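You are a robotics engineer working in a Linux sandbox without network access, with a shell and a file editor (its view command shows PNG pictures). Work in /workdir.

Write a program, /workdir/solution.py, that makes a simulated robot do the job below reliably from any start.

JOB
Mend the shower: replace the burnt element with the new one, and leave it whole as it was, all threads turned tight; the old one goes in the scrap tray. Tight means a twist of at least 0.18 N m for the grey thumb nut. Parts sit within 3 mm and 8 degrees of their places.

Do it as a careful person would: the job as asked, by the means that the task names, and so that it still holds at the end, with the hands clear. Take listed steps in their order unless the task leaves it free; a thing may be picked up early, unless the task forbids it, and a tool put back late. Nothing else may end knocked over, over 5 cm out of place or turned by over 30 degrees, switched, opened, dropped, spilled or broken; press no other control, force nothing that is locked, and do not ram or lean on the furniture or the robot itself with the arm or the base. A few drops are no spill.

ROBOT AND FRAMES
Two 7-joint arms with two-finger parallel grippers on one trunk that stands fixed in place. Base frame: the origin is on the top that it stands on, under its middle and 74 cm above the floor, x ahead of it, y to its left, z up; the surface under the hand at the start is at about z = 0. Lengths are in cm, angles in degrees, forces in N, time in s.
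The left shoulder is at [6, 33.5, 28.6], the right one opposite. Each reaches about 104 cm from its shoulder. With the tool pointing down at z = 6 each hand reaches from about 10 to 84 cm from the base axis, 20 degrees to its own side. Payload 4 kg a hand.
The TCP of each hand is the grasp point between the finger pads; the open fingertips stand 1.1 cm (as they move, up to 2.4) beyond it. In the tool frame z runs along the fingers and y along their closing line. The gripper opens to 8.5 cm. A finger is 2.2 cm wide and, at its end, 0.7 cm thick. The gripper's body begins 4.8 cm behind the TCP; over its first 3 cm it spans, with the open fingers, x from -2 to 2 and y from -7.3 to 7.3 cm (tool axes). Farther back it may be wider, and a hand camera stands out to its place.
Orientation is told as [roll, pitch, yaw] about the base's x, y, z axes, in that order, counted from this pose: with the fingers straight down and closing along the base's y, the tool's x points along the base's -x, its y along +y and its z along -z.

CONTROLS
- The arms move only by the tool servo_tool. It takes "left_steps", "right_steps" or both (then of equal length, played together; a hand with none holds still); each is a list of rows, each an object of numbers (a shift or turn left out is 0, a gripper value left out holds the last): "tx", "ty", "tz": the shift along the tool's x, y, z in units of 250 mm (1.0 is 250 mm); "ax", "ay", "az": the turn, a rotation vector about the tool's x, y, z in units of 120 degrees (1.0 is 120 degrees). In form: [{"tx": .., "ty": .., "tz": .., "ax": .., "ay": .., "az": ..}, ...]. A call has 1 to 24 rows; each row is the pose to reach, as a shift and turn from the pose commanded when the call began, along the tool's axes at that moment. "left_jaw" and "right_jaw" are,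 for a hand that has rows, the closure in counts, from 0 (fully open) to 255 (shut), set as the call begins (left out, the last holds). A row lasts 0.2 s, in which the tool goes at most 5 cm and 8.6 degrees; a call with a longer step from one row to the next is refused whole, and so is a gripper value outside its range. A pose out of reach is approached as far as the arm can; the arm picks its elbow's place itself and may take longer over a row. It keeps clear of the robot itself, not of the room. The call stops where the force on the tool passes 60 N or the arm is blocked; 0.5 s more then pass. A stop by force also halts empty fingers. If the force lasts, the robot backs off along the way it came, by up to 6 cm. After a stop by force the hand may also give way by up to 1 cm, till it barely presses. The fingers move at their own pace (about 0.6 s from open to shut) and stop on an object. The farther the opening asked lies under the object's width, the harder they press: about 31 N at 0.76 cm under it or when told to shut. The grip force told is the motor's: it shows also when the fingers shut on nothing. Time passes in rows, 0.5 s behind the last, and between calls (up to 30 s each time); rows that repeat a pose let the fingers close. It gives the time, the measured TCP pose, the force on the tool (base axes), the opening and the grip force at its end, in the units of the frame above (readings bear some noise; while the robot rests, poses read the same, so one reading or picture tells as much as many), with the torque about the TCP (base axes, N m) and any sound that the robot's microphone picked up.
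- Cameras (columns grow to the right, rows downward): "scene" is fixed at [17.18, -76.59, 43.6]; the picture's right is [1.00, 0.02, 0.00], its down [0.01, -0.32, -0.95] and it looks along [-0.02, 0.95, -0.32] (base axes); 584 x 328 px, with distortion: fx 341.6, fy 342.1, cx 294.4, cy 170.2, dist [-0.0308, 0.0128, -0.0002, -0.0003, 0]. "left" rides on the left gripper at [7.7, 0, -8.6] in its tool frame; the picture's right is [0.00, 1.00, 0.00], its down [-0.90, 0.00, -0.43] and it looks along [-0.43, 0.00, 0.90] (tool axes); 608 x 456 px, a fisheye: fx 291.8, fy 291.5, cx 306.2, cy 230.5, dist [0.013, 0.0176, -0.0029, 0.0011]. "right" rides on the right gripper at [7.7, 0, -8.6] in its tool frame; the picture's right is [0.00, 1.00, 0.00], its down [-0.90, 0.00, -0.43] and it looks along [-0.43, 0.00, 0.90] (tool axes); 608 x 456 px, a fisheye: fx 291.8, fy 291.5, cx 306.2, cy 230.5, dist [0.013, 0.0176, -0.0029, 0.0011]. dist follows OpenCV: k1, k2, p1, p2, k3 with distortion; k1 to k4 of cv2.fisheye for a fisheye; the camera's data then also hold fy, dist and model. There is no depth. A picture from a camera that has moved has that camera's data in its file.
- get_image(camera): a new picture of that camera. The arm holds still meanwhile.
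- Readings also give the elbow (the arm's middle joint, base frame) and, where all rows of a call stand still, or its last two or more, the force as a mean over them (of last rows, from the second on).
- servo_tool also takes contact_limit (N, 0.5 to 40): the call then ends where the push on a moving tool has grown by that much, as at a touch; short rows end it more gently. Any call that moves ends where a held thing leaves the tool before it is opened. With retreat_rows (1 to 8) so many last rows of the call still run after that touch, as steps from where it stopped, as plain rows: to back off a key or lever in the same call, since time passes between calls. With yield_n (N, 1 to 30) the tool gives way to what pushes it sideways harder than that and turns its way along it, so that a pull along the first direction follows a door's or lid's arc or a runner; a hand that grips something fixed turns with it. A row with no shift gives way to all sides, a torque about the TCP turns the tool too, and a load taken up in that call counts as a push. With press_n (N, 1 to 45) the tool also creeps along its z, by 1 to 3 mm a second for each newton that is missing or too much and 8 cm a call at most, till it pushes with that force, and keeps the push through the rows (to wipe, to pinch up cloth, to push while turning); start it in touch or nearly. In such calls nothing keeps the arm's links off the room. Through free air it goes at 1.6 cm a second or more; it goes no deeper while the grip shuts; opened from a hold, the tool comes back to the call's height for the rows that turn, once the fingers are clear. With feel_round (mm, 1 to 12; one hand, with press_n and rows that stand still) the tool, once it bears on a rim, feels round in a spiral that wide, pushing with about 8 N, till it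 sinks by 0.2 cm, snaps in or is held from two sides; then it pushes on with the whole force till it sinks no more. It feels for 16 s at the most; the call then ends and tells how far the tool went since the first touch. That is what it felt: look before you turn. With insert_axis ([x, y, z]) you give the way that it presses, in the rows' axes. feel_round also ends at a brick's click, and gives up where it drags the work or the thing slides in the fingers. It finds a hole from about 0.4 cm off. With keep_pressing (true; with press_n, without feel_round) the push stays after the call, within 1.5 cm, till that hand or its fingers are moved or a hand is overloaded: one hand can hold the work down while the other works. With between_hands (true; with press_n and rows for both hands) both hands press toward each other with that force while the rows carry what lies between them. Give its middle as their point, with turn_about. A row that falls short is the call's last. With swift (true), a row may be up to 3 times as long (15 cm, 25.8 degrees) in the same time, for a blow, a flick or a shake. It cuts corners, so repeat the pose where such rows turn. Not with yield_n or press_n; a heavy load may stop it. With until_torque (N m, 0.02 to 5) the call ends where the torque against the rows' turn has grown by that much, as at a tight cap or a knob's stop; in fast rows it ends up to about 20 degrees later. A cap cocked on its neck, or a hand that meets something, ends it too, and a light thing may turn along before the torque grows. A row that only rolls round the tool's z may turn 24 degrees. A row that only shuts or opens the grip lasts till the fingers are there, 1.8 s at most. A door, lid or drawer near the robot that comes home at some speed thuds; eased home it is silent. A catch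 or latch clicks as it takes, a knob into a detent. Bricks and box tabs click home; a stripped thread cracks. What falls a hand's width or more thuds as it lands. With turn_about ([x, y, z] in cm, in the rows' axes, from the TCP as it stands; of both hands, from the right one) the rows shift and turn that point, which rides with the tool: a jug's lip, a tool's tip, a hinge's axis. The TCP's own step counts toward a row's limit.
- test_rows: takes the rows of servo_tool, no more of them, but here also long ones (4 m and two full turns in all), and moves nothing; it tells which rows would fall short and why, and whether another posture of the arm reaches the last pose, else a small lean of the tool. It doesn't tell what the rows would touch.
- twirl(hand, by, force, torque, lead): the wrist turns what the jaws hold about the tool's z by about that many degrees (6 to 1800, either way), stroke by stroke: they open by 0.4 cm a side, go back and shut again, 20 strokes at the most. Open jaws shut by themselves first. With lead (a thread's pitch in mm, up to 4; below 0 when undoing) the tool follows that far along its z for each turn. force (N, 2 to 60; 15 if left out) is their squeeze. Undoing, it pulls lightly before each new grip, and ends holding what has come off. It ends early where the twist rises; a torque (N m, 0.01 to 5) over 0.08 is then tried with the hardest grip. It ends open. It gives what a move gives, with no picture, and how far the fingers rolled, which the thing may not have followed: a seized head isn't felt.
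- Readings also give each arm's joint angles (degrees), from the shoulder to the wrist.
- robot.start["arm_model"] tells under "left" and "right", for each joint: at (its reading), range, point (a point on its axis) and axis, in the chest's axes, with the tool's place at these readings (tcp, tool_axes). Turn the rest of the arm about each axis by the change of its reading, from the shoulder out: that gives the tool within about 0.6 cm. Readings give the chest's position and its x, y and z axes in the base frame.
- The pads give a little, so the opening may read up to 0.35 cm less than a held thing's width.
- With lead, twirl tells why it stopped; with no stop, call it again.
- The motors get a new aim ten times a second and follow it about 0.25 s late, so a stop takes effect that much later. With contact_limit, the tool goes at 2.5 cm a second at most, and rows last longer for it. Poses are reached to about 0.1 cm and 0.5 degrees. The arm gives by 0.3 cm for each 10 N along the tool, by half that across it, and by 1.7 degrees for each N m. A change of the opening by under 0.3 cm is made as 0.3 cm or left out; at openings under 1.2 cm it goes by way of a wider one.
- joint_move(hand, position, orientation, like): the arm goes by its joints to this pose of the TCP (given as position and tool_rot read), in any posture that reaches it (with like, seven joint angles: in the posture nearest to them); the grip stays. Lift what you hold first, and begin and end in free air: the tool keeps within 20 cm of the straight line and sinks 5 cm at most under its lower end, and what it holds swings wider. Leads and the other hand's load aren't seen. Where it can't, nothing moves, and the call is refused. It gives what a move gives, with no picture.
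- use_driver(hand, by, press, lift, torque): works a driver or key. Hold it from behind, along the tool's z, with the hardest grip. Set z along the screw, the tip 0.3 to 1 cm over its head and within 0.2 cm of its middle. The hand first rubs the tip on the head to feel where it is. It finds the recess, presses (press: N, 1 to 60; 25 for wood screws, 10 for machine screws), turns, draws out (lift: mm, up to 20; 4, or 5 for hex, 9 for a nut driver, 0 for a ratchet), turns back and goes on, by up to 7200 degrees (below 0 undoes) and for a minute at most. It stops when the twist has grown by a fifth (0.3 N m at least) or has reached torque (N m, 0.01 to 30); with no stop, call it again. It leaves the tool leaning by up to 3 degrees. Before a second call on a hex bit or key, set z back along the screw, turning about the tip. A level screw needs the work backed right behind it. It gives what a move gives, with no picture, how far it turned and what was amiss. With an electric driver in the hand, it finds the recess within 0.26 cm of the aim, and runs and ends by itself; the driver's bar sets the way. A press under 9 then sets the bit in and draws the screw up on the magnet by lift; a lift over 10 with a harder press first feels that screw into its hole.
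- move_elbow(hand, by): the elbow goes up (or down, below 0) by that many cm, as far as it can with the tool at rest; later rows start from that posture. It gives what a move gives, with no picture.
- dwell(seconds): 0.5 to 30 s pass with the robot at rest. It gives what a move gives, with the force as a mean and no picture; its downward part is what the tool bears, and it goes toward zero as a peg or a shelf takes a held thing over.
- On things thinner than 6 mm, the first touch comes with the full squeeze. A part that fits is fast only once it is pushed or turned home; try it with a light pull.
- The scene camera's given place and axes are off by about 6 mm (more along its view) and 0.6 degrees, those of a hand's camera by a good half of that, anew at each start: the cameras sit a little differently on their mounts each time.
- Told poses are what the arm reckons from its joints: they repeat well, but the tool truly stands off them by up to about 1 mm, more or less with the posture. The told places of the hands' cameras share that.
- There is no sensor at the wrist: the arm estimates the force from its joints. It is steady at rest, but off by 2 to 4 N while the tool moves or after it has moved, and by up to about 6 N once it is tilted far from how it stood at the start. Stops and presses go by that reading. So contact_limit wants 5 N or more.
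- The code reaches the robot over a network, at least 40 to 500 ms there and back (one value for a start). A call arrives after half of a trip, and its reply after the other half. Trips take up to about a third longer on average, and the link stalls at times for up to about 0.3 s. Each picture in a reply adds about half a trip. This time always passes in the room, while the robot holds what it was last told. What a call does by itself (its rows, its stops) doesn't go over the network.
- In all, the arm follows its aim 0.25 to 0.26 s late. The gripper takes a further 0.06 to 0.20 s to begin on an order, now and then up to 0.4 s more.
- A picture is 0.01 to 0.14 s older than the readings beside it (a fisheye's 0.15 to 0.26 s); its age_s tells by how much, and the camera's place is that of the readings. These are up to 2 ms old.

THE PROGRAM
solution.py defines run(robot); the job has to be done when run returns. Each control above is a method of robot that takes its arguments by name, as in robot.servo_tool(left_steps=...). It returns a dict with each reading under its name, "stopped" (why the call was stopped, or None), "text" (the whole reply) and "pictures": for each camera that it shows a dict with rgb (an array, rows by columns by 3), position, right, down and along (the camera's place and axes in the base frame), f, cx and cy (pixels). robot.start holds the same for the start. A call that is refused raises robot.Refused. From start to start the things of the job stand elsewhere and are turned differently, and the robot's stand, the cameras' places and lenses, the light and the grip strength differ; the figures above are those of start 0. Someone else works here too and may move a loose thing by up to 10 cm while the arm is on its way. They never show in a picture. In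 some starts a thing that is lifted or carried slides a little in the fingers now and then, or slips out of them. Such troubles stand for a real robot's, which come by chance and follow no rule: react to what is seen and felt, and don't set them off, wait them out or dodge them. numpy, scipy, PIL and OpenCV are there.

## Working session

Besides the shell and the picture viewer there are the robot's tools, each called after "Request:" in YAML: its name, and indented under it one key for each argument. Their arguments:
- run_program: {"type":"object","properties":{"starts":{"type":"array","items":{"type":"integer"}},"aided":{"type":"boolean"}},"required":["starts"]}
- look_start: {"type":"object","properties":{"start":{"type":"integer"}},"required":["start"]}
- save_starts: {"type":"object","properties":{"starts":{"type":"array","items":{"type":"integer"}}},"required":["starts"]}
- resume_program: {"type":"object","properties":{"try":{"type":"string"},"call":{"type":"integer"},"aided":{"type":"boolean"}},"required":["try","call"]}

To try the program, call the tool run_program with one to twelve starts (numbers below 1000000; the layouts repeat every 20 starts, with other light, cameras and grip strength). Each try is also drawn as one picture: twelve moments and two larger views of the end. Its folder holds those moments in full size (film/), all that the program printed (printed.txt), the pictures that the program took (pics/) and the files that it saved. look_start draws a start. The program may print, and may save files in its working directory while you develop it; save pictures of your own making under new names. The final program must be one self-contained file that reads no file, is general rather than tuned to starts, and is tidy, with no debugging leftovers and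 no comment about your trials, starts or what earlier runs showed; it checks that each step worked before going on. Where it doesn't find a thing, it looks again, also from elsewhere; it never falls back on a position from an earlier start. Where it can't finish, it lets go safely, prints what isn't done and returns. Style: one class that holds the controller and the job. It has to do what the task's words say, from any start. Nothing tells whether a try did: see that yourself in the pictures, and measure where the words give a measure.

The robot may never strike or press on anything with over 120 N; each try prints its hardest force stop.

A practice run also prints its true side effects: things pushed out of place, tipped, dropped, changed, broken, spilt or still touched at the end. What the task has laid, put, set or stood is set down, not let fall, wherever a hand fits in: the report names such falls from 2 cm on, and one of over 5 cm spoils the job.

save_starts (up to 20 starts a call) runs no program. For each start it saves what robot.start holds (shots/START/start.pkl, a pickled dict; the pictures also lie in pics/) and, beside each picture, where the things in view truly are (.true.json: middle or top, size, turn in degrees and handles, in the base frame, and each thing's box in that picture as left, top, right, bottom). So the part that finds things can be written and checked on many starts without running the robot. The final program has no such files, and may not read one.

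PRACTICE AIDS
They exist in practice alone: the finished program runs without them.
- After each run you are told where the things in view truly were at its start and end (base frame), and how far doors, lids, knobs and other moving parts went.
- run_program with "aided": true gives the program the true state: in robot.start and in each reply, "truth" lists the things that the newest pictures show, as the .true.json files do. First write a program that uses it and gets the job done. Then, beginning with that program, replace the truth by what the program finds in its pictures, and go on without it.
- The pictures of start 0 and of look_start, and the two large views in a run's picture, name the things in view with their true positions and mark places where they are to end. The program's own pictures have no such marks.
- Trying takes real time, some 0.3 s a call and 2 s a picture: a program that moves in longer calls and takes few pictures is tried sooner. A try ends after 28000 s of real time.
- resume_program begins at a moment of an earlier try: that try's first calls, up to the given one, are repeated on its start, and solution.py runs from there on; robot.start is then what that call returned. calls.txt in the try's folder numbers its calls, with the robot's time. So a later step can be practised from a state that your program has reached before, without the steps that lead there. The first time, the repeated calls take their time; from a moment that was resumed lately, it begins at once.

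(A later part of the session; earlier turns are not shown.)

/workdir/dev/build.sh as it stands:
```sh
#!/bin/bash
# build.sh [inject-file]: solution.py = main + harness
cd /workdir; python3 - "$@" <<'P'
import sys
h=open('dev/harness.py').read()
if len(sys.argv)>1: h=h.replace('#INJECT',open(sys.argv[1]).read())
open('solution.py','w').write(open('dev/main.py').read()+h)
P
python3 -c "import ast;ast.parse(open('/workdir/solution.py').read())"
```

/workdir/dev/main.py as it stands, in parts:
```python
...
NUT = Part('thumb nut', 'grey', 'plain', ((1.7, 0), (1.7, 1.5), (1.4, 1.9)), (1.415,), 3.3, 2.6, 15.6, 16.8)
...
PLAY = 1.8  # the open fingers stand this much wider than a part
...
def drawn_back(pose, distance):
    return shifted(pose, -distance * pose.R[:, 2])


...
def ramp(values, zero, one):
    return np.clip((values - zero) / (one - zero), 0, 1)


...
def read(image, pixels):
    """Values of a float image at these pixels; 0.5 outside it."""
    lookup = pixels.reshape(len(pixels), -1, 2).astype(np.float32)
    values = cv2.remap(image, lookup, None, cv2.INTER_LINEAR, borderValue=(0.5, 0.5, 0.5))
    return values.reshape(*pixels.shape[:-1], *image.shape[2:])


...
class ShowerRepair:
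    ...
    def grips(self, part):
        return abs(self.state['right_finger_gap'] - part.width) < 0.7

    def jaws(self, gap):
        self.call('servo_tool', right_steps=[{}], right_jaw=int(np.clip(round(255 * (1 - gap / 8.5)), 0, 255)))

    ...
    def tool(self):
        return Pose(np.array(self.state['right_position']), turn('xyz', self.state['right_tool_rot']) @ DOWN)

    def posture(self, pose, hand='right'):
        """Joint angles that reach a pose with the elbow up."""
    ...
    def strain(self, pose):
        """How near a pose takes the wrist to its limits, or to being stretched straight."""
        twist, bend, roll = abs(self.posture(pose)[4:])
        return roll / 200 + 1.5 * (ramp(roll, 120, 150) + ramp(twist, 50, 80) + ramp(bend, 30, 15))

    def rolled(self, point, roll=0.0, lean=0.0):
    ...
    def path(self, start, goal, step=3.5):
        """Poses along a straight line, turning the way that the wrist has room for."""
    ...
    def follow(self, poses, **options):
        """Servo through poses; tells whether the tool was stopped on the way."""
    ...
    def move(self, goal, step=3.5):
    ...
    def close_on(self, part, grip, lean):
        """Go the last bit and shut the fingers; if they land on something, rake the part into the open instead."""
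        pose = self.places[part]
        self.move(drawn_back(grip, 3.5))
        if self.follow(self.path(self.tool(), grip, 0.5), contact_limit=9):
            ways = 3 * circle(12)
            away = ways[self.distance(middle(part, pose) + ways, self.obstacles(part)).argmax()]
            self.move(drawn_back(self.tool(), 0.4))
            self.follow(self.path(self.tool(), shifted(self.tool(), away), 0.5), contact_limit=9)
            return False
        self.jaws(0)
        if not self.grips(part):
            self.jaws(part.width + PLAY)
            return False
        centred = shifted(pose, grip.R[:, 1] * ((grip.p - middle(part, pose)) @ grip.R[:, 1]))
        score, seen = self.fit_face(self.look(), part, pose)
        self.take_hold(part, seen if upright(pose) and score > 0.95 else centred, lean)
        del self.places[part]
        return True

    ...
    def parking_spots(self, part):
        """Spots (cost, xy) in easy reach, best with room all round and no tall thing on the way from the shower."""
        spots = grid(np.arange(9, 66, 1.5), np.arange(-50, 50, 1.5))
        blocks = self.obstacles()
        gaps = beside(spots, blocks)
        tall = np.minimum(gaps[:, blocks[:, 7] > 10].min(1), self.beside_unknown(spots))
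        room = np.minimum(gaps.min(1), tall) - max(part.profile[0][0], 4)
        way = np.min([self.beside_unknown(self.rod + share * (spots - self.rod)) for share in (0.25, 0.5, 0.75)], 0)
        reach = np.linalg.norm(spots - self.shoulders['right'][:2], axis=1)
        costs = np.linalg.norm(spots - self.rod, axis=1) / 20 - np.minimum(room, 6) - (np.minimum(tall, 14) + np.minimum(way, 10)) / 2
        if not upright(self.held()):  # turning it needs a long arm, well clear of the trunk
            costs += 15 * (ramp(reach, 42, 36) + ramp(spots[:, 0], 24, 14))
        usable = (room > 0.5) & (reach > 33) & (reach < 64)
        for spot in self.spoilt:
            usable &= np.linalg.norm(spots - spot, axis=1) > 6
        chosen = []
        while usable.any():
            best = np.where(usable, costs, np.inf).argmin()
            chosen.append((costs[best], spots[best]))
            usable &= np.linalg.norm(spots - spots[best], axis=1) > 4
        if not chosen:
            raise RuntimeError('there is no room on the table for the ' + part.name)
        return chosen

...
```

```bash
cd /workdir && grep -n -B3 -A25 "close_on" runs/026_start106/log.txt | sed -n '/burnt/,$p' | cut -c1-200 | sed -n 1,90p
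```

```text
210- 301  47  653.6     fit_face burnt element => (1.53,P([ 22.9  -18.97   1.9 ] yaw 155 up 0.00)) 
211- 301  47  653.6     take_hold P([ 22.07 -18.73   1.9 ] yaw 155 up 0.00) => None hold [ 1.01 -0.01  0.62] err [-0.02 -0.1   0.05] true yaw -116.0 tilt 90
212: 301  47  653.6    close_on P([ 21.44 -18.44   2.79] yaw 155 up -0.91) => True 
213- 304  48  656.8    check_hold => None hold [ 1.01 -0.01  0.62] P([ 23.24 -19.22   4.43] yaw 156 up -0.00)err [-0.07 -0.11  0.13] true yaw -115.0 tilt 90
214- 305  48  659.1   pick => True 
215- 305  48  659.1  fetch => None 
216- 305  48  659.1  scrap burnt element
217- 305  48  659.1   look_round [ 22.   -26.92   4.  ]
218- 306  48  659.1    choose 1.75 P([ 22.   -26.92  18.  ] yaw 121 up -1.00) room 3.9 J7 -80
219- 309  48  664.4      ! servo_tool {} -> stopped in row 2 (right hand): the arm was blocked (hand on something outside); the commanded pose is now the measured one None (24.32,-26.06,18.22) gap 4.1
220- 309  48  664.4   look_round RAISED RuntimeError('the arm was stopped: stopped in row 2 (right hand): the arm was blocked (hand on something outside); the commanded pose is now the measured one')
221- 309  48  664.4  scrap RAISED RuntimeError('the arm was stopped: stopped in row 2 (right hand): the arm was blocked (hand on something outside); the commanded pose is now the measured one')
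222- 309  48  664.4  withdraw
223- 310  48  665.9   park burnt element
224- 310  48  665.9    set_down [54] (-24) 1.80
225- 311  48  665.9     choose -14.48 P([ 49.08 -34.58   2.88] yaw 135 up -0.91) room 3.2 J7 -24
226- 315  49  671.3     check_hold => None hold [ 1.01 -0.01  0.62] P([ 49.23 -35.34   5.68] yaw 135 up 0.00)err [-0.12 -0.08  0.09] true yaw -136.0 tilt 90
227- 317  49  675.4        ! servo_tool {'contact_limit': 6} -> stopped in row 7 (right hand): the force on the tool changed by as much as was asked; the commanded pose now lies on the row's line, as 
228- 317  49  675.4     lower 6 => True z 3.86 foot 2.87
229- 319  49  678.6     seek burnt element
230- 319  49  678.6      look_round [ 48.05 -33.41   1.93]
231- 320  49  678.6       choose 1.75 P([ 48.05 -33.41  15.93] yaw 99 up -1.00) room 10.6 J7 -80
232- 325  50  685.9         ! move_elbow {'hand': 'right', 'by': 25} -> None None (48.05,-33.41,15.89) gap 5.60 F (-0.10,0.70,-0.50) J7 -70.90 
233- 326  50  685.9       choose 1.75 P([ 48.05 -33.41  15.93] yaw 179 up -1.00) room 9.0 J7 0
234- 331  51  691.4       choose 1.75 P([ 48.05 -33.41  15.93] yaw -101 up -1.00) room 5.7 J7 80
235- 335  52  697.4      look_round => (view,view,view) 
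236- 335  52  697.4      search dark => (0.81,P([ 50.11 -35.72   1.9 ] yaw 133 up 0.00)) 
237- 335  52  697.4       search dark => (0.50,P([ 49.2  -33.84   0.  ] yaw 135 up 1.00)) 
```

```bash
cd /workdir && tail -32 runs/026_start100/log.txt | cut -c1-260; echo ------; tail -32 runs/026_start110/log.txt | cut -c1-260
```

```text
left_wrist_torque: [-0.03, 0.28, 0.05]
left_finger_gap: 8.53
left_finger_force: 0.0
 656  89  918.0       ! servo_tool {} -> None None (16.65,21.11,19.86) gap 3.69 F (-1.80,-0.20,-2.80) J7 78.20 clock: 918.0
left_position: [17.02, 61.94, 39.57]
left_tool_rot: [-0.2, -0.1, 179.7]
left_ft_force: [1.6, 1.1, -0.8]
left_wrist_torque: [-0.04, 0.27, 0.04]
left_finger_gap: 8.53
left_finger_force: 0.1
 657  89  918.9       ! move_elbow {'hand': 'right', 'by': 25} -> None None (16.65,21.11,19.85) gap 3.69 F (-1.90,-0.20,-2.80) J7 78.20 
 658  89  919.7       ! servo_tool {} -> None None (16.65,21.11,19.85) gap 3.69 F (-1.80,-0.30,-2.80) J7 78.20 clock: 919.7
left_position: [17.02, 61.94, 39.58]
left_tool_rot: [-0.2, -0.1, 179.7]
left_ft_force: [1.6, 1.1, -0.7]
left_wrist_torque: [-0.05, 0.28, 0.04]
left_finger_gap: 8.53
left_finger_force: 0.0
 659  89  920.7       ! move_elbow {'hand': 'right', 'by': 25} -> None None (16.65,21.11,19.85) gap 3.69 F (-1.90,-0.20,-2.70) J7 78.20 
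 660  89  921.5       ! servo_tool {} -> None None (16.65,21.11,19.85) gap 3.69 F (-1.80,-0.20,-2.70) J7 78.20 clock: 921.5
left_position: [17.02, 61.94, 39.58]
left_tool_rot: [-0.2, -0.1, 179.7]
left_ft_force: [1.5, 1.0, -0.8]
left_wrist_torque: [-0.03, 0.27, 0.04]
left_finger_gap: 8.53
left_finger_force: 0.0
 661  89  924.5    set_down RAISED RuntimeError('the arm does not reach a pose that it needs')
 661  89  924.5   park RAISED RuntimeError('the arm does not reach a pose that it needs')
 664  89  935.4      ! servo_tool {'contact_limit': 6} -> stopped in row 8 (right hand): the force on the tool changed by as much as was asked; the commanded pose now lies on the row's line, as far along as the tool got None (19.37,23.42,4.80) gap 3.69 F (-2.7
 664  89  935.4   lower 6 => True z 4.80 foot 3.91
 667  89  941.6  withdraw => None 
 667  89  941.6  end
------
 864 129 1053.8    search grey => (0.74,P([30.45 12.63  0.  ] yaw -10 up 1.00)) 
 864 129 1053.8     search grey => (0.74,P([30.45 12.72  0.  ] yaw -0 up 1.00)) 
 864 129 1053.8     search grey => (0.68,P([29.73 12.9   1.7 ] yaw 1 up 0.00)) 
 864 129 1053.8     fit_face thumb nut => (1.22,P([30.67 12.58  0.  ] yaw -0 up 1.00)) 
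 864 129 1053.8     fit_face thumb nut => (1.16,P([30.69 12.81  0.  ] yaw -0 up 1.00)) 
 864 129 1053.8     fit_face thumb nut => (0.95,P([30.62 13.64  0.  ] yaw -0 up 1.00)) 
 864 129 1053.8    which_way_up thumb nut => (1.00,P([30.45 12.72  1.9 ] yaw -180 up -1.00)) 
 864 129 1053.8   seek => None P([30.45 12.72  1.9 ] yaw -180 up -1.00)err [-0.05  0.02  0.  ] true yaw -177.0 tilt 180
 864 129 1053.8  recover => None 
 864 129 1053.8  fetch thumb nut
 864 129 1053.8   pick thumb nut False
 865 129 1055.7      ! move_elbow {'hand': 'right', 'by': 25} -> None None (32.24,11.70,14.93) gap 5.14 F (0.40,-0.70,1.00) J7 69.00 
 866 129 1055.7    choose 0.20 P([30.17 13.77  2.83] yaw -75 up -0.87) -30 room 3.0 J7 28
 874 130 1065.4     fit_face thumb nut => (1.06,P([30.41 12.79  1.9 ] yaw -180 up -1.00)) 
 874 130 1065.4     take_hold P([30.45 12.72  1.9 ] yaw -180 up -1.00) => None hold [-0.53  0.08  1.37] err [ 0.05  0.02 -0.  ] true yaw -178.0 tilt 180
 874 130 1065.4    close_on P([30.17 13.77  2.83] yaw -75 up -0.87) => True 
 877 131 1067.5    check_hold => None hold [-0.53  0.08  1.37] P([30.17 14.11  4.45] yaw 180 up -1.00)err [ 0.08  0.01 -0.05] true yaw -178.0 tilt 179
 878 131 1069.0   pick => True 
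 878 131 1069.0   park thumb nut
 878 131 1069.0    set_down [58] (45) 1.80
 879 131 1069.0       ? test 4 right hand would fall short: row 2 (row 2: the arm would meet the robot's body; short by 0.6 cm and 8.0 degrees; another posture of the arm reaches the last pose)
 880 131 1069.0     choose -16.98 P([26.98 19.08  3.36] yaw 180 up -0.71) room 1.9 J7 -138
 885 132 1078.2     check_hold => None hold [-0.53  0.08  1.37] P([27.52 18.92  6.01] yaw 44 up -0.26)err [-0.07 -0.09 -0.05] true yaw 87.0 tilt 106
 887 132 1081.1        ! servo_tool {'contact_limit': 6} -> stopped in row 7 (right hand): the arm was blocked (arm near the robot's body); the commanded pose is now the measured one None (27.03,19.07,4.08) gap 3.33 F (-0.30,-0.90,-0.20) J7 -125.20 
 887 132 1081.1     lower 6 => True z 4.08 foot 2.74
 889 132 1082.9       ! servo_tool {} -> stopped in row 1 (right hand): the arm was blocked (arm near the robot's body); the commanded pose is now the measured one None (27.03,19.08,4.08) gap 5.11 F (-0.40,-0.90,-0.10) J7 -125.20 
 889 132 1082.9    set_down RAISED RuntimeError("the arm was stopped: stopped in row 1 (right hand): the arm was blocked (arm near the robot's body); the commanded pose is now the measured one")
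 889 132 1082.9   park RAISED RuntimeError("the arm was stopped: stopped in row 1 (right hand): the arm was blocked (arm near the robot's body); the commanded pose is now the measured one")
 889 132 1082.9  fetch RAISED RuntimeError("the arm was stopped: stopped in row 1 (right hand): the arm was blocked (arm near the robot's body); the commanded pose is now the measured one")
 889 132 1082.9  withdraw
 891 132 1087.2  withdraw => None 
 891 132 1087.2  end
```

```bash
cd /workdir && cp dev/main.py dev/main_v3c.py && cat dev/turn_off.py && python3 - <<'P'
s=open('dev/main.py').read()
def rep(a,b):
    global s
    assert s.count(a)==1,(s.count(a),a)
    s=s.replace(a,b)
rep("""        self.move(drawn_back(grip, 3.5))
        if self.follow(self.path(self.tool(), grip, 0.5), contact_limit=9):
            ways = 3""","""        if any(self.follow(self.path(self.tool(), drawn_back(grip, back), 0.5), contact_limit=9) for back in (3.5, 0)):
            ways = 3""")
rep("""            costs += 15 * (ramp(reach, 42, 36) + ramp(spots[:, 0], 24, 14))""",
"""            costs += 15 * (ramp(reach, 42, 36) + ramp(spots[:, 0], 24, 14) + ramp(spots[:, 1], 0, 12))""")
open('dev/main.py','w').write(s)
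P
python3 dev/turn_off.py 2>&1 | tail -30
```

```text
import sys,glob,time; sys.path.insert(0,'/workdir/dev')
from off import *
seen={}
for d in sorted(glob.glob('runs/01[6-9]_*')+glob.glob('runs/02*'))[::-1]:
    try: open(d+'/job.pkl')
    except: continue
    k=int(d.split('start')[1])%20
    seen.setdefault(k,d)
class Got(Exception): pass
for k in sorted(seen):
    j,E=load(seen[k]); 
    if j.rod is None: continue
    j.passable0=j.passable
    j.robot.test_rows=lambda **k:{'text':'ok'}
    j.straighten=lambda:None
    def setp(p):
        j.state=dict(j.state); j.state['right_position']=list(p.p); j.state['right_tool_rot']=list(Rotation.from_matrix(p.R@DOWN).as_euler('xyz',degrees=True)); j.state['right_joint angles']=list(j.posture(p)); j.state['right_finger_gap']=3.3
    out=[]
    for case in ('inv','lying'):
        tool=Pose(np.array([*j.rod,30.]),pointing(bearing(j.shoulders['right'][:2]-j.rod)+90,-30)); setp(tool)
        part=NUT
        if case=='inv': pose=Pose(tool.p+0.4*tool.R[:,2]+0.95*UP,turn('x',180))
        else:
            y=yaw_of(tool.R); R=turn('yz',[90,y+180]); pose=Pose(tool.p+0.4*tool.R[:,2]-0.95*R[:,2],R)
        j.take_hold(part,pose,-30)
        def trav(g): raise Got(g)
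        j.travel=trav; t=time.time()
        try: j.park(part)
        except Got as e:
            g=shifted(e.args[0],-4*UP); a=compose(g,j.load.hold)
            out.append('%s %s r %.0f %s up %.1f room %.1f %.0fs'%(case,g.p[:2],np.linalg.norm((g.p-j.shoulders['right'])[:2]),np.round(j.posture(g)[3:]),a.R[2,2],j.clearance([drawn_back(g,x) for x in (0,4,8,12)],5.1,j.obstacles()),time.time()-t))
        except RuntimeError as e: out.append(str(e))
    print(k,j.rod.round(),' | '.join(out),flush=True)
0 [21. 10.] inv [28.23 26.43] r 63 [  87.   71.   46. -131.] up -0.3 room 0.3 1s | lying [28.23 26.43] r 63 [  87.   71.   46. -131.] up 1.0 room 0.3 0s
1 [22.  5.] inv [ 46.36 -10.76] r 46 [  94.   47.   62. -150.] up -0.3 room -0.7 1s | lying [ 51.07 -46.73] r 47 [  92.   47.   62. -148.] up 1.0 room 5.4 0s
2 [21.  5.] inv [ 49.64 -48.26] r 46 [  85.   39.   70. -149.] up -0.3 room 0.5 1s | lying [ 49.64 -48.26] r 46 [  85.   39.   70. -149.] up 1.0 room 0.5 0s
3 [22. -0.] inv [10.23 17.43] r 51 [ 100.   63.   52. -148.] up -0.3 room 3.7 0s | lying [23.72 17.5 ] r 54 [  94.   60.   54. -143.] up 1.0 room 3.2 0s
4 [22. -0.] inv [17.73 20.43] r 55 [  98.   69.   49. -144.] up -0.3 room 1.9 0s | lying [23.73 20.43] r 56 [ 100.   75.   46. -144.] up 1.0 room 3.5 0s
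5 [27.  0.] inv [20.73 20.43] r 55 [  99.   72.   47. -144.] up -0.3 room 2.7 1s | lying [26.73 20.43] r 57 [ 100.   78.   44. -144.] up 1.0 room 4.4 0s
6 [27. -5.] inv [ 49.43 -50.27] r 47 [ 87. -41.  68. 148.] up -0.3 room 10.6 1s | lying [ 49.43 -50.27] r 47 [ 87. -41.  68. 148.] up 1.0 room 10.6 0s
7 [22. -0.] inv [23.72 20.5 ] r 56 [  87.   58.   56. -138.] up -0.3 room 0.6 1s | lying [37.36  4.24] r 49 [  72.   33.   79. -147.] up 1.0 room 2.1 0s
8 [21.  5.] inv [17.73 20.43] r 55 [  98.   69.   49. -144.] up -0.3 room 1.9 0s | lying [31.23 23.43] r 62 [  93.   78.   43. -137.] up 1.0 room 2.0 0s
9 [21.  5.] inv [17.73 20.43] r 55 [  98.   69.   49. -144.] up -0.3 room 1.9 0s | lying [29.73 24.93] r 63 [  90.   74.   44. -134.] up 1.0 room 2.0 0s
10 [21. -0.] inv [28.22 19.  ] r 57 [  91.   63.   53. -139.] up -0.3 room 2.0 0s | lying [38.93  4.27] r 50 [  58.   27.   90. -149.] up 1.0 room 4.2 0s
11 [ 16. -10.] inv [23.72 17.5 ] r 54 [  94.   60.   54. -143.] up -0.3 room 3.2 0s | lying [ 49.43 -50.27] r 47 [ 87. -41.  68. 148.] up 1.0 room 5.7 0s
12 [21.  5.] inv [17.73 20.43] r 55 [  98.   69.   49. -144.] up -0.3 room 1.9 0s | lying [31.23 23.43] r 62 [  93.   78.   43. -137.] up 1.0 room 1.8 0s
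13 [26. 10.] inv [28.23 26.43] r 63 [  87.   71.   46. -131.] up -0.3 room 0.3 1s | lying [28.23 26.43] r 63 [  87.   71.   46. -131.] up 1.0 room 0.3 0s
14 [27. -5.] inv [23.72 19.  ] r 55 [  90.   59.   55. -140.] up -0.3 room 1.9 1s | lying [ 50.93 -47.27] r 47 [ 89. -44.  65. 148.] up 1.0 room 8.6 0s
15 [21. -0.] inv [ 8.73 17.43] r 50 [  99.   61.   53. -147.] up -0.3 room 4.0 0s | lying [23.73 20.43] r 56 [ 100.   75.   46. -144.] up 1.0 room 3.5 0s
16 [21.  5.] inv [43.36 -1.76] r 49 [  80.   39.   72. -146.] up -0.3 room 1.8 1s | lying [43.36 -1.76] r 49 [  80.   39.   72. -146.] up 1.0 room 1.8 0s
17 [27. 10.] inv [28.23 26.43] r 63 [  87.   71.   46. -131.] up -0.3 room 0.3 0s | lying [28.23 26.43] r 63 [  87.   71.   46. -131.] up 1.0 room 0.3 0s
18 [22. 10.] inv [28.23 26.43] r 63 [  87.   71.   46. -131.] up -0.3 room 0.3 0s | lying [28.23 26.43] r 63 [  87.   71.   46. -131.] up 1.0 room 0.3 0s
19 [26.  0.] inv [20.73 20.43] r 55 [  99.   72.   47. -144.] up -0.3 room 2.7 1s | lying [ 52.5  -26.28] r 47 [ 98. -53.  58. 150.] up 1.0 room 2.0 0s
```

```bash
cd /workdir && python3 - <<'P'
s=open('dev/main.py').read()
def rep(a,b):
    global s
    assert s.count(a)==1,(s.count(a),a)
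    s=s.replace(a,b)
rep(""" + ramp(spots[:, 1], 0, 12))""",""")""")
rep('''        """How near a pose takes the wrist to its limits, or to being stretched straight."""
        twist, bend, roll = abs(self.posture(pose)[4:])
        return roll / 200 + 1.5 * (ramp(roll, 120, 150) + ramp(twist, 50, 80) + ramp(bend, 30, 15))
''','''        """How near a pose takes the arm to the trunk, and the wrist to its limits or to being stretched straight."""
        joints = self.posture(pose)
        twist, bend, roll = abs(joints[4:])
        wrist = ramp(roll, 120, 150) + ramp(twist, 50, 80) + ramp(bend, 30, 15)
        return roll / 200 + 1.5 * wrist + 25 * ramp(joints[0], 83, 89)
''')
open('dev/main.py','w').write(s)
P
python3 dev/turn_off.py 2>&1 | tail -30
```

```text
0 [21. 10.] inv [28.23 26.43] r 63 [  87.   71.   46. -131.] up -0.3 room 0.3 1s | lying [28.23 26.43] r 63 [  87.   71.   46. -131.] up 1.0 room 0.3 0s
1 [22.  5.] inv [ 46.36 -10.76] r 46 [  94.   47.   62. -150.] up -0.3 room -0.7 1s | lying [ 51.07 -46.73] r 47 [  92.   47.   62. -148.] up 1.0 room 5.4 0s
2 [21.  5.] inv [ 49.64 -48.26] r 46 [  85.   39.   70. -149.] up -0.3 room 0.5 1s | lying [ 49.64 -48.26] r 46 [  85.   39.   70. -149.] up 1.0 room 0.5 0s
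3 [22. -0.] inv [15.27 19.07] r 53 [ 55. -31.  89. 143.] up -0.3 room -0.5 0s | lying [32.73 24.93] r 64 [  90.   76.   43. -133.] up 1.0 room 2.1 0s
4 [22. -0.] inv [13.77 19.07] r 53 [ 57. -32.  87. 143.] up -0.3 room 5.2 0s | lying [38.72 20.5 ] r 63 [  85.   67.   49. -131.] up 1.0 room 0.7 0s
5 [27.  0.] inv [18.27 17.57] r 52 [ 54. -30.  90. 145.] up -0.3 room 2.7 1s | lying [34.22 19.  ] r 59 [  90.   67.   50. -136.] up 1.0 room 2.0 0s
6 [27. -5.] inv [ 49.43 -50.27] r 47 [ 87. -41.  68. 148.] up -0.3 room 10.6 1s | lying [35.72 17.5 ] r 59 [  93.   69.   48. -138.] up 1.0 room 3.5 0s
7 [22. -0.] inv [13.77 19.07] r 53 [ 57. -32.  87. 143.] up -0.3 room 3.0 1s | lying [34.22 17.5 ] r 58 [  93.   69.   49. -139.] up 1.0 room 3.5 0s
8 [21.  5.] inv [35.72 19.  ] r 60 [  89.   67.   49. -136.] up -0.3 room 0.8 0s | lying [35.72 19.  ] r 60 [  89.   67.   49. -136.] up 1.0 room 0.8 0s
9 [21.  5.] inv [34.23 23.43] r 63 [  92.   80.   41. -135.] up -0.3 room 2.0 0s | lying [34.23 23.43] r 63 [  92.   80.   41. -135.] up 1.0 room 2.0 0s
10 [21. -0.] inv [13.77 19.07] r 53 [ 57. -32.  87. 143.] up -0.3 room 5.2 0s | lying [24.28 20.5 ] r 57 [ 49. -34.  89. 137.] up 1.0 room 2.0 0s
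11 [ 16. -10.] inv [19.78 14.5 ] r 49 [ 73. -35.  77. 146.] up -0.3 room 1.6 0s | lying [40.22 20.5 ] r 63 [  84.   67.   48. -130.] up 1.0 room 1.1 0s
12 [21.  5.] inv [35.72 19.  ] r 60 [  89.   67.   49. -136.] up -0.3 room 0.7 0s | lying [35.72 19.  ] r 60 [  89.   67.   49. -136.] up 1.0 room 0.7 0s
13 [26. 10.] inv [ 9.24 16.14] r 49 [ 59. -27.  90. 150.] up -0.3 room 0.4 1s | lying [ 9.24 16.14] r 49 [ 59. -27.  90. 150.] up 1.0 room 0.4 0s
14 [27. -5.] inv [16.77 17.57] r 52 [ 57. -30.  88. 145.] up -0.3 room 4.5 1s | lying [35.72 17.5 ] r 59 [  93.   69.   48. -138.] up 1.0 room 3.5 0s
15 [21. -0.] inv [15.27 19.07] r 53 [ 55. -31.  89. 143.] up -0.3 room 0.4 0s | lying [32.73 24.93] r 64 [  90.   76.   43. -133.] up 1.0 room 2.7 0s
16 [21.  5.] inv [37.22 19.  ] r 61 [  89.   68.   49. -135.] up -0.3 room 1.1 1s | lying [37.22 19.  ] r 61 [  89.   68.   49. -135.] up 1.0 room 1.1 0s
17 [27. 10.] inv [28.23 26.43] r 63 [  87.   71.   46. -131.] up -0.3 room 0.3 0s | lying [28.23 26.43] r 63 [  87.   71.   46. -131.] up 1.0 room 0.3 0s
18 [22. 10.] inv [28.23 26.43] r 63 [  87.   71.   46. -131.] up -0.3 room 0.3 0s | lying [28.23 26.43] r 63 [  87.   71.   46. -131.] up 1.0 room 0.3 0s
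19 [26.  0.] inv [12.27 16.07] r 49 [ 68. -32.  82. 147.] up -0.3 room 1.4 1s | lying [34.22 19.  ] r 59 [  90.   67.   50. -136.] up 1.0 room 2.0 0s
```

```bash
cd /workdir && python3 - <<'P'
s=open('dev/main.py').read()
def rep(a,b):
    global s
    assert s.count(a)==1,(s.count(a),a)
    s=s.replace(a,b)
rep("""        self.jaws(0)
        if not self.grips(part):
            self.jaws(part.width + PLAY)
            return False
""","""        self.jaws(0)
        caught_more = self.state['right_finger_gap'] > part.width + (0.4 if part is NUT else 0.17)
        if caught_more or not self.grips(part):
            self.jaws(part.width + PLAY)
            return False
""")
open('dev/main.py','w').write(s)
P
python3 -m pyflakes dev/main.py; awk 'length>125{print FILENAME": "FNR": "length}' dev/main.py; awk 'length>120' dev/main.py | wc -l; bash dev/build.sh
```

```text
dev/main.py: 145: 126
dev/main.py: 177: 128
dev/main.py: 236: 132
dev/main.py: 367: 126
dev/main.py: 456: 129
dev/main.py: 513: 131
dev/main.py: 524: 126
dev/main.py: 624: 132
dev/main.py: 637: 130
dev/main.py: 664: 132
dev/main.py: 885: 126
dev/main.py: 903: 134
dev/main.py: 935: 130
dev/main.py: 994: 126
dev/main.py: 1021: 130
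23
python3.13: No module named pyflakes
```

Request:
run_program:
  starts: [112,113,114,115,116,117,118,119,120,121,122,123]
  aided: true

```text
start 112: the program ran to its end; ended at 934 s after 381 calls; force stops 0; side effects: none; picture: runs/027_start112/film.png
truly, at the start (base frame, cm): shower rose middle [21.5, 5.0, 12.4], turned -90.0 degrees; new element middle [6.4, 18.8, 2.2], turned 118.0 degrees; grey thumb nut middle [21.5, 5.0, 16.5], turned -90.0 degrees; scrap top [16.2, -19.1, 0.4], turned -103.0 degrees; leaflet middle [49.7, 2.6, 13.3], turned -107.0 degrees; scrap tray middle [16.2, -19.1, 1.5], turned -103.0 degrees
truly, at the end (base frame, cm): shower rose middle [21.5, 5.0, 12.4], turned -90.0 degrees; new element middle [21.5, 5.0, 10.0], turned 30.0 degrees; grey thumb nut middle [21.5, 5.0, 16.5], turned 68.0 degrees; burnt element middle [15.6, -20.0, 2.6], turned -127.0 degrees; scrap top [16.2, -19.1, 0.4], turned -103.0 degrees; leaflet middle [49.7, 2.6, 13.3], turned -107.0 degrees; scrap tray middle [16.2, -19.1, 1.5], turned -103.0 degrees
The shower is mended.

start 113: the program ran to its end; ended at 988 s after 376 calls; force stops 0; side effects: none; picture: runs/027_start113/film.png
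truly, at the start (base frame, cm): shower rose middle [26.5, 10.0, 12.4], turned -90.0 degrees; new element middle [14.0, 22.2, 2.2], turned 154.0 degrees; grey thumb nut middle [26.5, 10.0, 16.5], turned -90.0 degrees; scrap top [28.2, -14.7, 0.4], turned -113.0 degrees; leaflet middle [56.1, 6.6, 13.3], turned -97.0 degrees; scrap tray middle [28.2, -14.7, 1.5], turned -113.0 degrees
truly, at the end (base frame, cm): shower rose middle [26.5, 10.0, 12.4], turned -90.0 degrees; new element middle [26.5, 10.0, 10.0], turned 148.0 degrees; grey thumb nut middle [26.5, 10.0, 16.5], turned 66.0 degrees; burnt element middle [27.7, -14.5, 2.6], turned -155.0 degrees; scrap top [28.2, -14.7, 0.4], turned -113.0 degrees; leaflet middle [56.1, 6.6, 13.3], turned -97.0 degrees; scrap tray middle [28.2, -14.7, 1.5], turned -113.0 degrees
The shower is mended.

start 114: the program ran to its end; ended at 891 s after 370 calls; force stops 0; side effects: none; picture: runs/027_start114/film.png
truly, at the start (base frame, cm): shower rose middle [26.5, -5.0, 12.4], turned -90.0 degrees; new element middle [30.7, 10.9, 2.2], turned -15.0 degrees; grey thumb nut middle [26.5, -5.0, 16.5], turned -90.0 degrees; scrap top [25.1, -31.3, 0.4], turned -126.0 degrees; leaflet middle [59.2, -4.8, 13.3], turned -93.0 degrees; scrap tray middle [25.1, -31.3, 1.5], turned -126.0 degrees
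truly, at the end (base frame, cm): shower rose middle [26.5, -5.0, 12.4], turned -90.0 degrees; new element middle [26.5, -5.0, 10.0], turned 30.0 degrees; grey thumb nut middle [26.5, -5.0, 16.5], turned 81.0 degrees; burnt element middle [24.2, -30.8, 2.6], turned -175.0 degrees; scrap top [25.1, -31.3, 0.4], turned -126.0 degrees; leaflet middle [59.2, -4.8, 13.3], turned -93.0 degrees; scrap tray middle [25.1, -31.3, 1.5], turned -126.0 degrees
The shower is mended.

start 115: the program ran to its end; ended at 904 s after 427 calls; force stops 0; side effects: none; picture: runs/027_start115/film.png
truly, at the start (base frame, cm): shower rose middle [21.5, 0.0, 12.4], turned -90.0 degrees; new element middle [24.1, 17.2, 2.2], turned -165.0 degrees; grey thumb nut middle [21.5, 0.0, 16.5], turned -90.0 degrees; scrap top [19.7, -19.7, 0.4], turned -66.0 degrees; leaflet middle [48.6, -1.1, 13.3], turned -75.0 degrees
truly, at the end (base frame, cm): shower rose middle [21.5, 0.0, 12.4], turned 168.0 degrees; new element middle [21.5, 0.0, 10.0], turned 149.0 degrees; grey thumb nut middle [21.5, 0.0, 16.5], turned 100.0 degrees; burnt element middle [18.9, -20.1, 2.6], turned -134.0 degrees; scrap top [19.7, -19.7, 0.4], turned -66.0 degrees; leaflet middle [48.6, -1.1, 13.3], turned -75.0 degrees; scrap tray middle [19.7, -19.7, 1.5], turned -66.0 degrees
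The shower is mended.

start 116: the program ran to its end; ended at 954 s after 392 calls; force stops 0; side effects: none; picture: runs/027_start116/film.png
truly, at the start (base frame, cm): shower rose middle [21.5, 5.0, 12.4], turned -90.0 degrees; new element middle [31.9, 15.9, 2.2], turned 131.0 degrees; grey thumb nut middle [21.5, 5.0, 16.5], turned -90.0 degrees; scrap top [11.4, -17.8, 0.4], turned -98.0 degrees; leaflet middle [59.4, 3.7, 13.3], turned -87.0 degrees
truly, at the end (base frame, cm): shower rose middle [21.5, 5.0, 12.4], turned -90.0 degrees; new element middle [21.5, 5.0, 10.0], turned 151.0 degrees; grey thumb nut middle [21.5, 5.0, 16.5], turned 69.0 degrees; burnt element middle [9.9, -18.5, 2.6], turned -144.0 degrees; scrap top [11.4, -17.8, 0.4], turned -98.0 degrees; scrap tray middle [11.4, -17.8, 1.5], turned -98.0 degrees
The shower is mended.

start 117: the program ran to its end; ended at 872 s after 404 calls; force stops 0; side effects: none; picture: runs/027_start117/film.png
truly, at the start (base frame, cm): shower rose middle [26.5, 10.0, 12.4], turned -90.0 degrees; new element middle [30.9, 31.9, 2.2], turned 89.0 degrees; grey thumb nut middle [26.5, 10.0, 16.5], turned -90.0 degrees; scrap top [24.6, -10.7, 0.4], turned -62.0 degrees; leaflet middle [47.3, 6.7, 13.3], turned -86.0 degrees; scrap tray middle [24.6, -10.7, 1.5], turned -62.0 degrees
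truly, at the end (base frame, cm): shower rose middle [26.5, 10.0, 12.4], turned -90.0 degrees; new element middle [26.5, 10.0, 10.0], turned 30.0 degrees; grey thumb nut middle [26.5, 10.0, 16.5], turned 158.0 degrees; burnt element middle [24.8, -11.1, 2.6], turned -109.0 degrees; scrap top [24.6, -10.7, 0.4], turned -62.0 degrees; leaflet middle [47.3, 6.7, 13.3], turned -86.0 degrees; scrap tray middle [24.6, -10.7, 1.5], turned -62.0 degrees
The shower is mended.

start 118: the program ran to its end; ended at 884 s after 356 calls; force stops 0; side effects: none; picture: runs/027_start118/film.png
truly, at the start (base frame, cm): shower rose middle [21.5, 10.0, 12.4], turned -90.0 degrees; new element middle [12.3, 24.1, 2.2], turned 127.0 degrees; grey thumb nut middle [21.5, 10.0, 16.5], turned -90.0 degrees; scrap top [28.4, -14.7, 0.4], turned -91.0 degrees; leaflet middle [49.5, 0.4, 13.3], turned -98.0 degrees
truly, at the end (base frame, cm): shower rose middle [21.5, 10.0, 12.4], turned -91.0 degrees; new element middle [21.5, 10.0, 10.0], turned -90.0 degrees; grey thumb nut middle [21.5, 10.0, 16.5], turned 71.0 degrees; burnt element middle [28.7, -14.8, 2.6], turned -10.0 degrees; scrap top [28.4, -14.7, 0.4], turned -91.0 degrees; leaflet middle [49.5, 0.4, 13.3], turned -98.0 degrees; scrap tray middle [28.4, -14.7, 1.5], turned -91.0 degrees
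The shower is mended.

start 119: the program ran to its end; ended at 825 s after 367 calls; force stops 0; side effects: none; picture: runs/027_start119/film.png
truly, at the start (base frame, cm): shower rose middle [26.5, 0.0, 12.4], turned -90.0 degrees; new element middle [22.9, 21.9, 2.2], turned -142.0 degrees; grey thumb nut middle [26.5, 0.0, 16.5], turned -90.0 degrees; scrap top [23.2, -25.6, 0.4], turned -53.0 degrees; leaflet middle [57.9, 9.3, 13.3], turned -90.0 degrees; scrap tray middle [23.2, -25.6, 1.5], turned -53.0 degrees
truly, at the end (base frame, cm): shower rose middle [26.5, 0.0, 12.4], turned -90.0 degrees; new element middle [26.5, 0.0, 10.0], turned 147.0 degrees; grey thumb nut middle [26.5, 0.0, 16.5], turned 66.0 degrees; burnt element middle [22.2, -26.3, 2.6], turned -119.0 degrees; scrap top [23.2, -25.6, 0.4], turned -53.0 degrees; leaflet middle [57.9, 9.3, 13.3], turned -90.0 degrees; scrap tray middle [23.2, -25.6, 1.5], turned -53.0 degrees
The shower is mended.

start 120: the program ran to its end; ended at 1001 s after 428 calls; force stops 0; side effects: none; picture: runs/027_start120/film.png
truly, at the start (base frame, cm): shower rose middle [21.5, 10.0, 12.4], turned -90.0 degrees; new element middle [19.8, 27.4, 2.2], turned 166.0 degrees; grey thumb nut middle [21.5, 10.0, 16.5], turned -90.0 degrees; scrap top [16.6, -15.6, 0.4], turned -66.0 degrees; leaflet middle [50.2, 6.9, 13.3], turned -74.0 degrees
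truly, at the end (base frame, cm): shower rose middle [21.5, 10.0, 12.4], turned -90.0 degrees; new element middle [21.5, 10.0, 10.0], turned 151.0 degrees; grey thumb nut middle [21.5, 10.0, 16.5], turned 70.0 degrees; burnt element middle [16.0, -16.1, 2.6], turned -131.0 degrees; scrap top [16.6, -15.6, 0.4], turned -66.0 degrees; leaflet middle [50.2, 6.9, 13.3], turned -74.0 degrees; scrap tray middle [16.6, -15.6, 1.5], turned -66.0 degrees
The shower is mended.

start 121: the program ran to its end; ended at 821 s after 348 calls; force stops 0; side effects: none; picture: runs/027_start121/film.png
truly, at the start (base frame, cm): shower rose middle [21.5, 5.0, 12.4], turned -90.0 degrees; new element middle [25.1, 20.2, 2.2], turned -37.0 degrees; grey thumb nut middle [21.5, 5.0, 16.5], turned -90.0 degrees; scrap top [10.9, -13.5, 0.4], turned -81.0 degrees; leaflet middle [53.2, 16.6, 13.3], turned -72.0 degrees
truly, at the end (base frame, cm): shower rose middle [21.5, 5.0, 12.4], turned -90.0 degrees; new element middle [21.5, 5.0, 10.0], turned -91.0 degrees; grey thumb nut middle [21.5, 5.0, 16.5], turned 68.0 degrees; burnt element middle [10.0, -14.2, 2.6], turned -128.0 degrees; scrap top [10.9, -13.5, 0.4], turned -81.0 degrees; scrap tray middle [10.9, -13.5, 1.5], turned -81.0 degrees; leaflet middle [53.2, 16.6, 13.3], turned -72.0 degrees
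The shower is mended.

start 122: the program ran to its end; ended at 1029 s after 398 calls; force stops 0; side effects: none; picture: runs/027_start122/film.png
truly, at the start (base frame, cm): shower rose middle [21.5, 5.0, 12.4], turned -90.0 degrees; new element middle [23.4, 24.6, 2.2], turned 102.0 degrees; grey thumb nut middle [21.5, 5.0, 16.5], turned -90.0 degrees; scrap top [25.2, -13.7, 0.4], turned -99.0 degrees; leaflet middle [44.4, 10.7, 13.3], turned -90.0 degrees; scrap tray middle [25.2, -13.7, 1.5], turned -99.0 degrees
truly, at the end (base frame, cm): shower rose middle [21.5, 5.0, 12.4], turned -90.0 degrees; new element middle [21.5, 5.0, 10.0], turned 150.0 degrees; grey thumb nut middle [21.5, 5.0, 16.5], turned 99.0 degrees; burnt element middle [25.3, -13.7, 2.6], turned -173.0 degrees; scrap top [25.2, -13.7, 0.4], turned -99.0 degrees; leaflet middle [44.4, 10.7, 13.3], turned -90.0 degrees; scrap tray middle [25.2, -13.7, 1.5], turned -99.0 degrees
The shower is mended.

start 123: the program ran to its end; ended at 901 s after 385 calls; force stops 0; side effects: none; picture: runs/027_start123/film.png
truly, at the start (base frame, cm): shower rose middle [21.5, 0.0, 12.4], turned -90.0 degrees; new element middle [25.8, 15.0, 2.2], turned -30.0 degrees; grey thumb nut middle [21.5, 0.0, 16.5], turned -90.0 degrees; scrap top [19.1, -22.3, 0.4], turned -73.0 degrees; leaflet middle [46.8, -0.9, 13.3], turned -81.0 degrees; scrap tray middle [19.1, -22.3, 1.5], turned -73.0 degrees
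truly, at the end (base frame, cm): shower rose middle [21.5, 0.0, 12.4], turned -90.0 degrees; new element middle [21.5, 0.0, 10.0], turned -90.0 degrees; grey thumb nut middle [21.5, 0.0, 16.5], turned 65.0 degrees; burnt element middle [18.6, -23.6, 2.6], turned -124.0 degrees; scrap top [19.1, -22.3, 0.4], turned -73.0 degrees; leaflet middle [46.8, -0.9, 13.3], turned -81.0 degrees; scrap tray middle [19.1, -22.3, 1.5], turned -73.0 degrees
The shower is mended.
```

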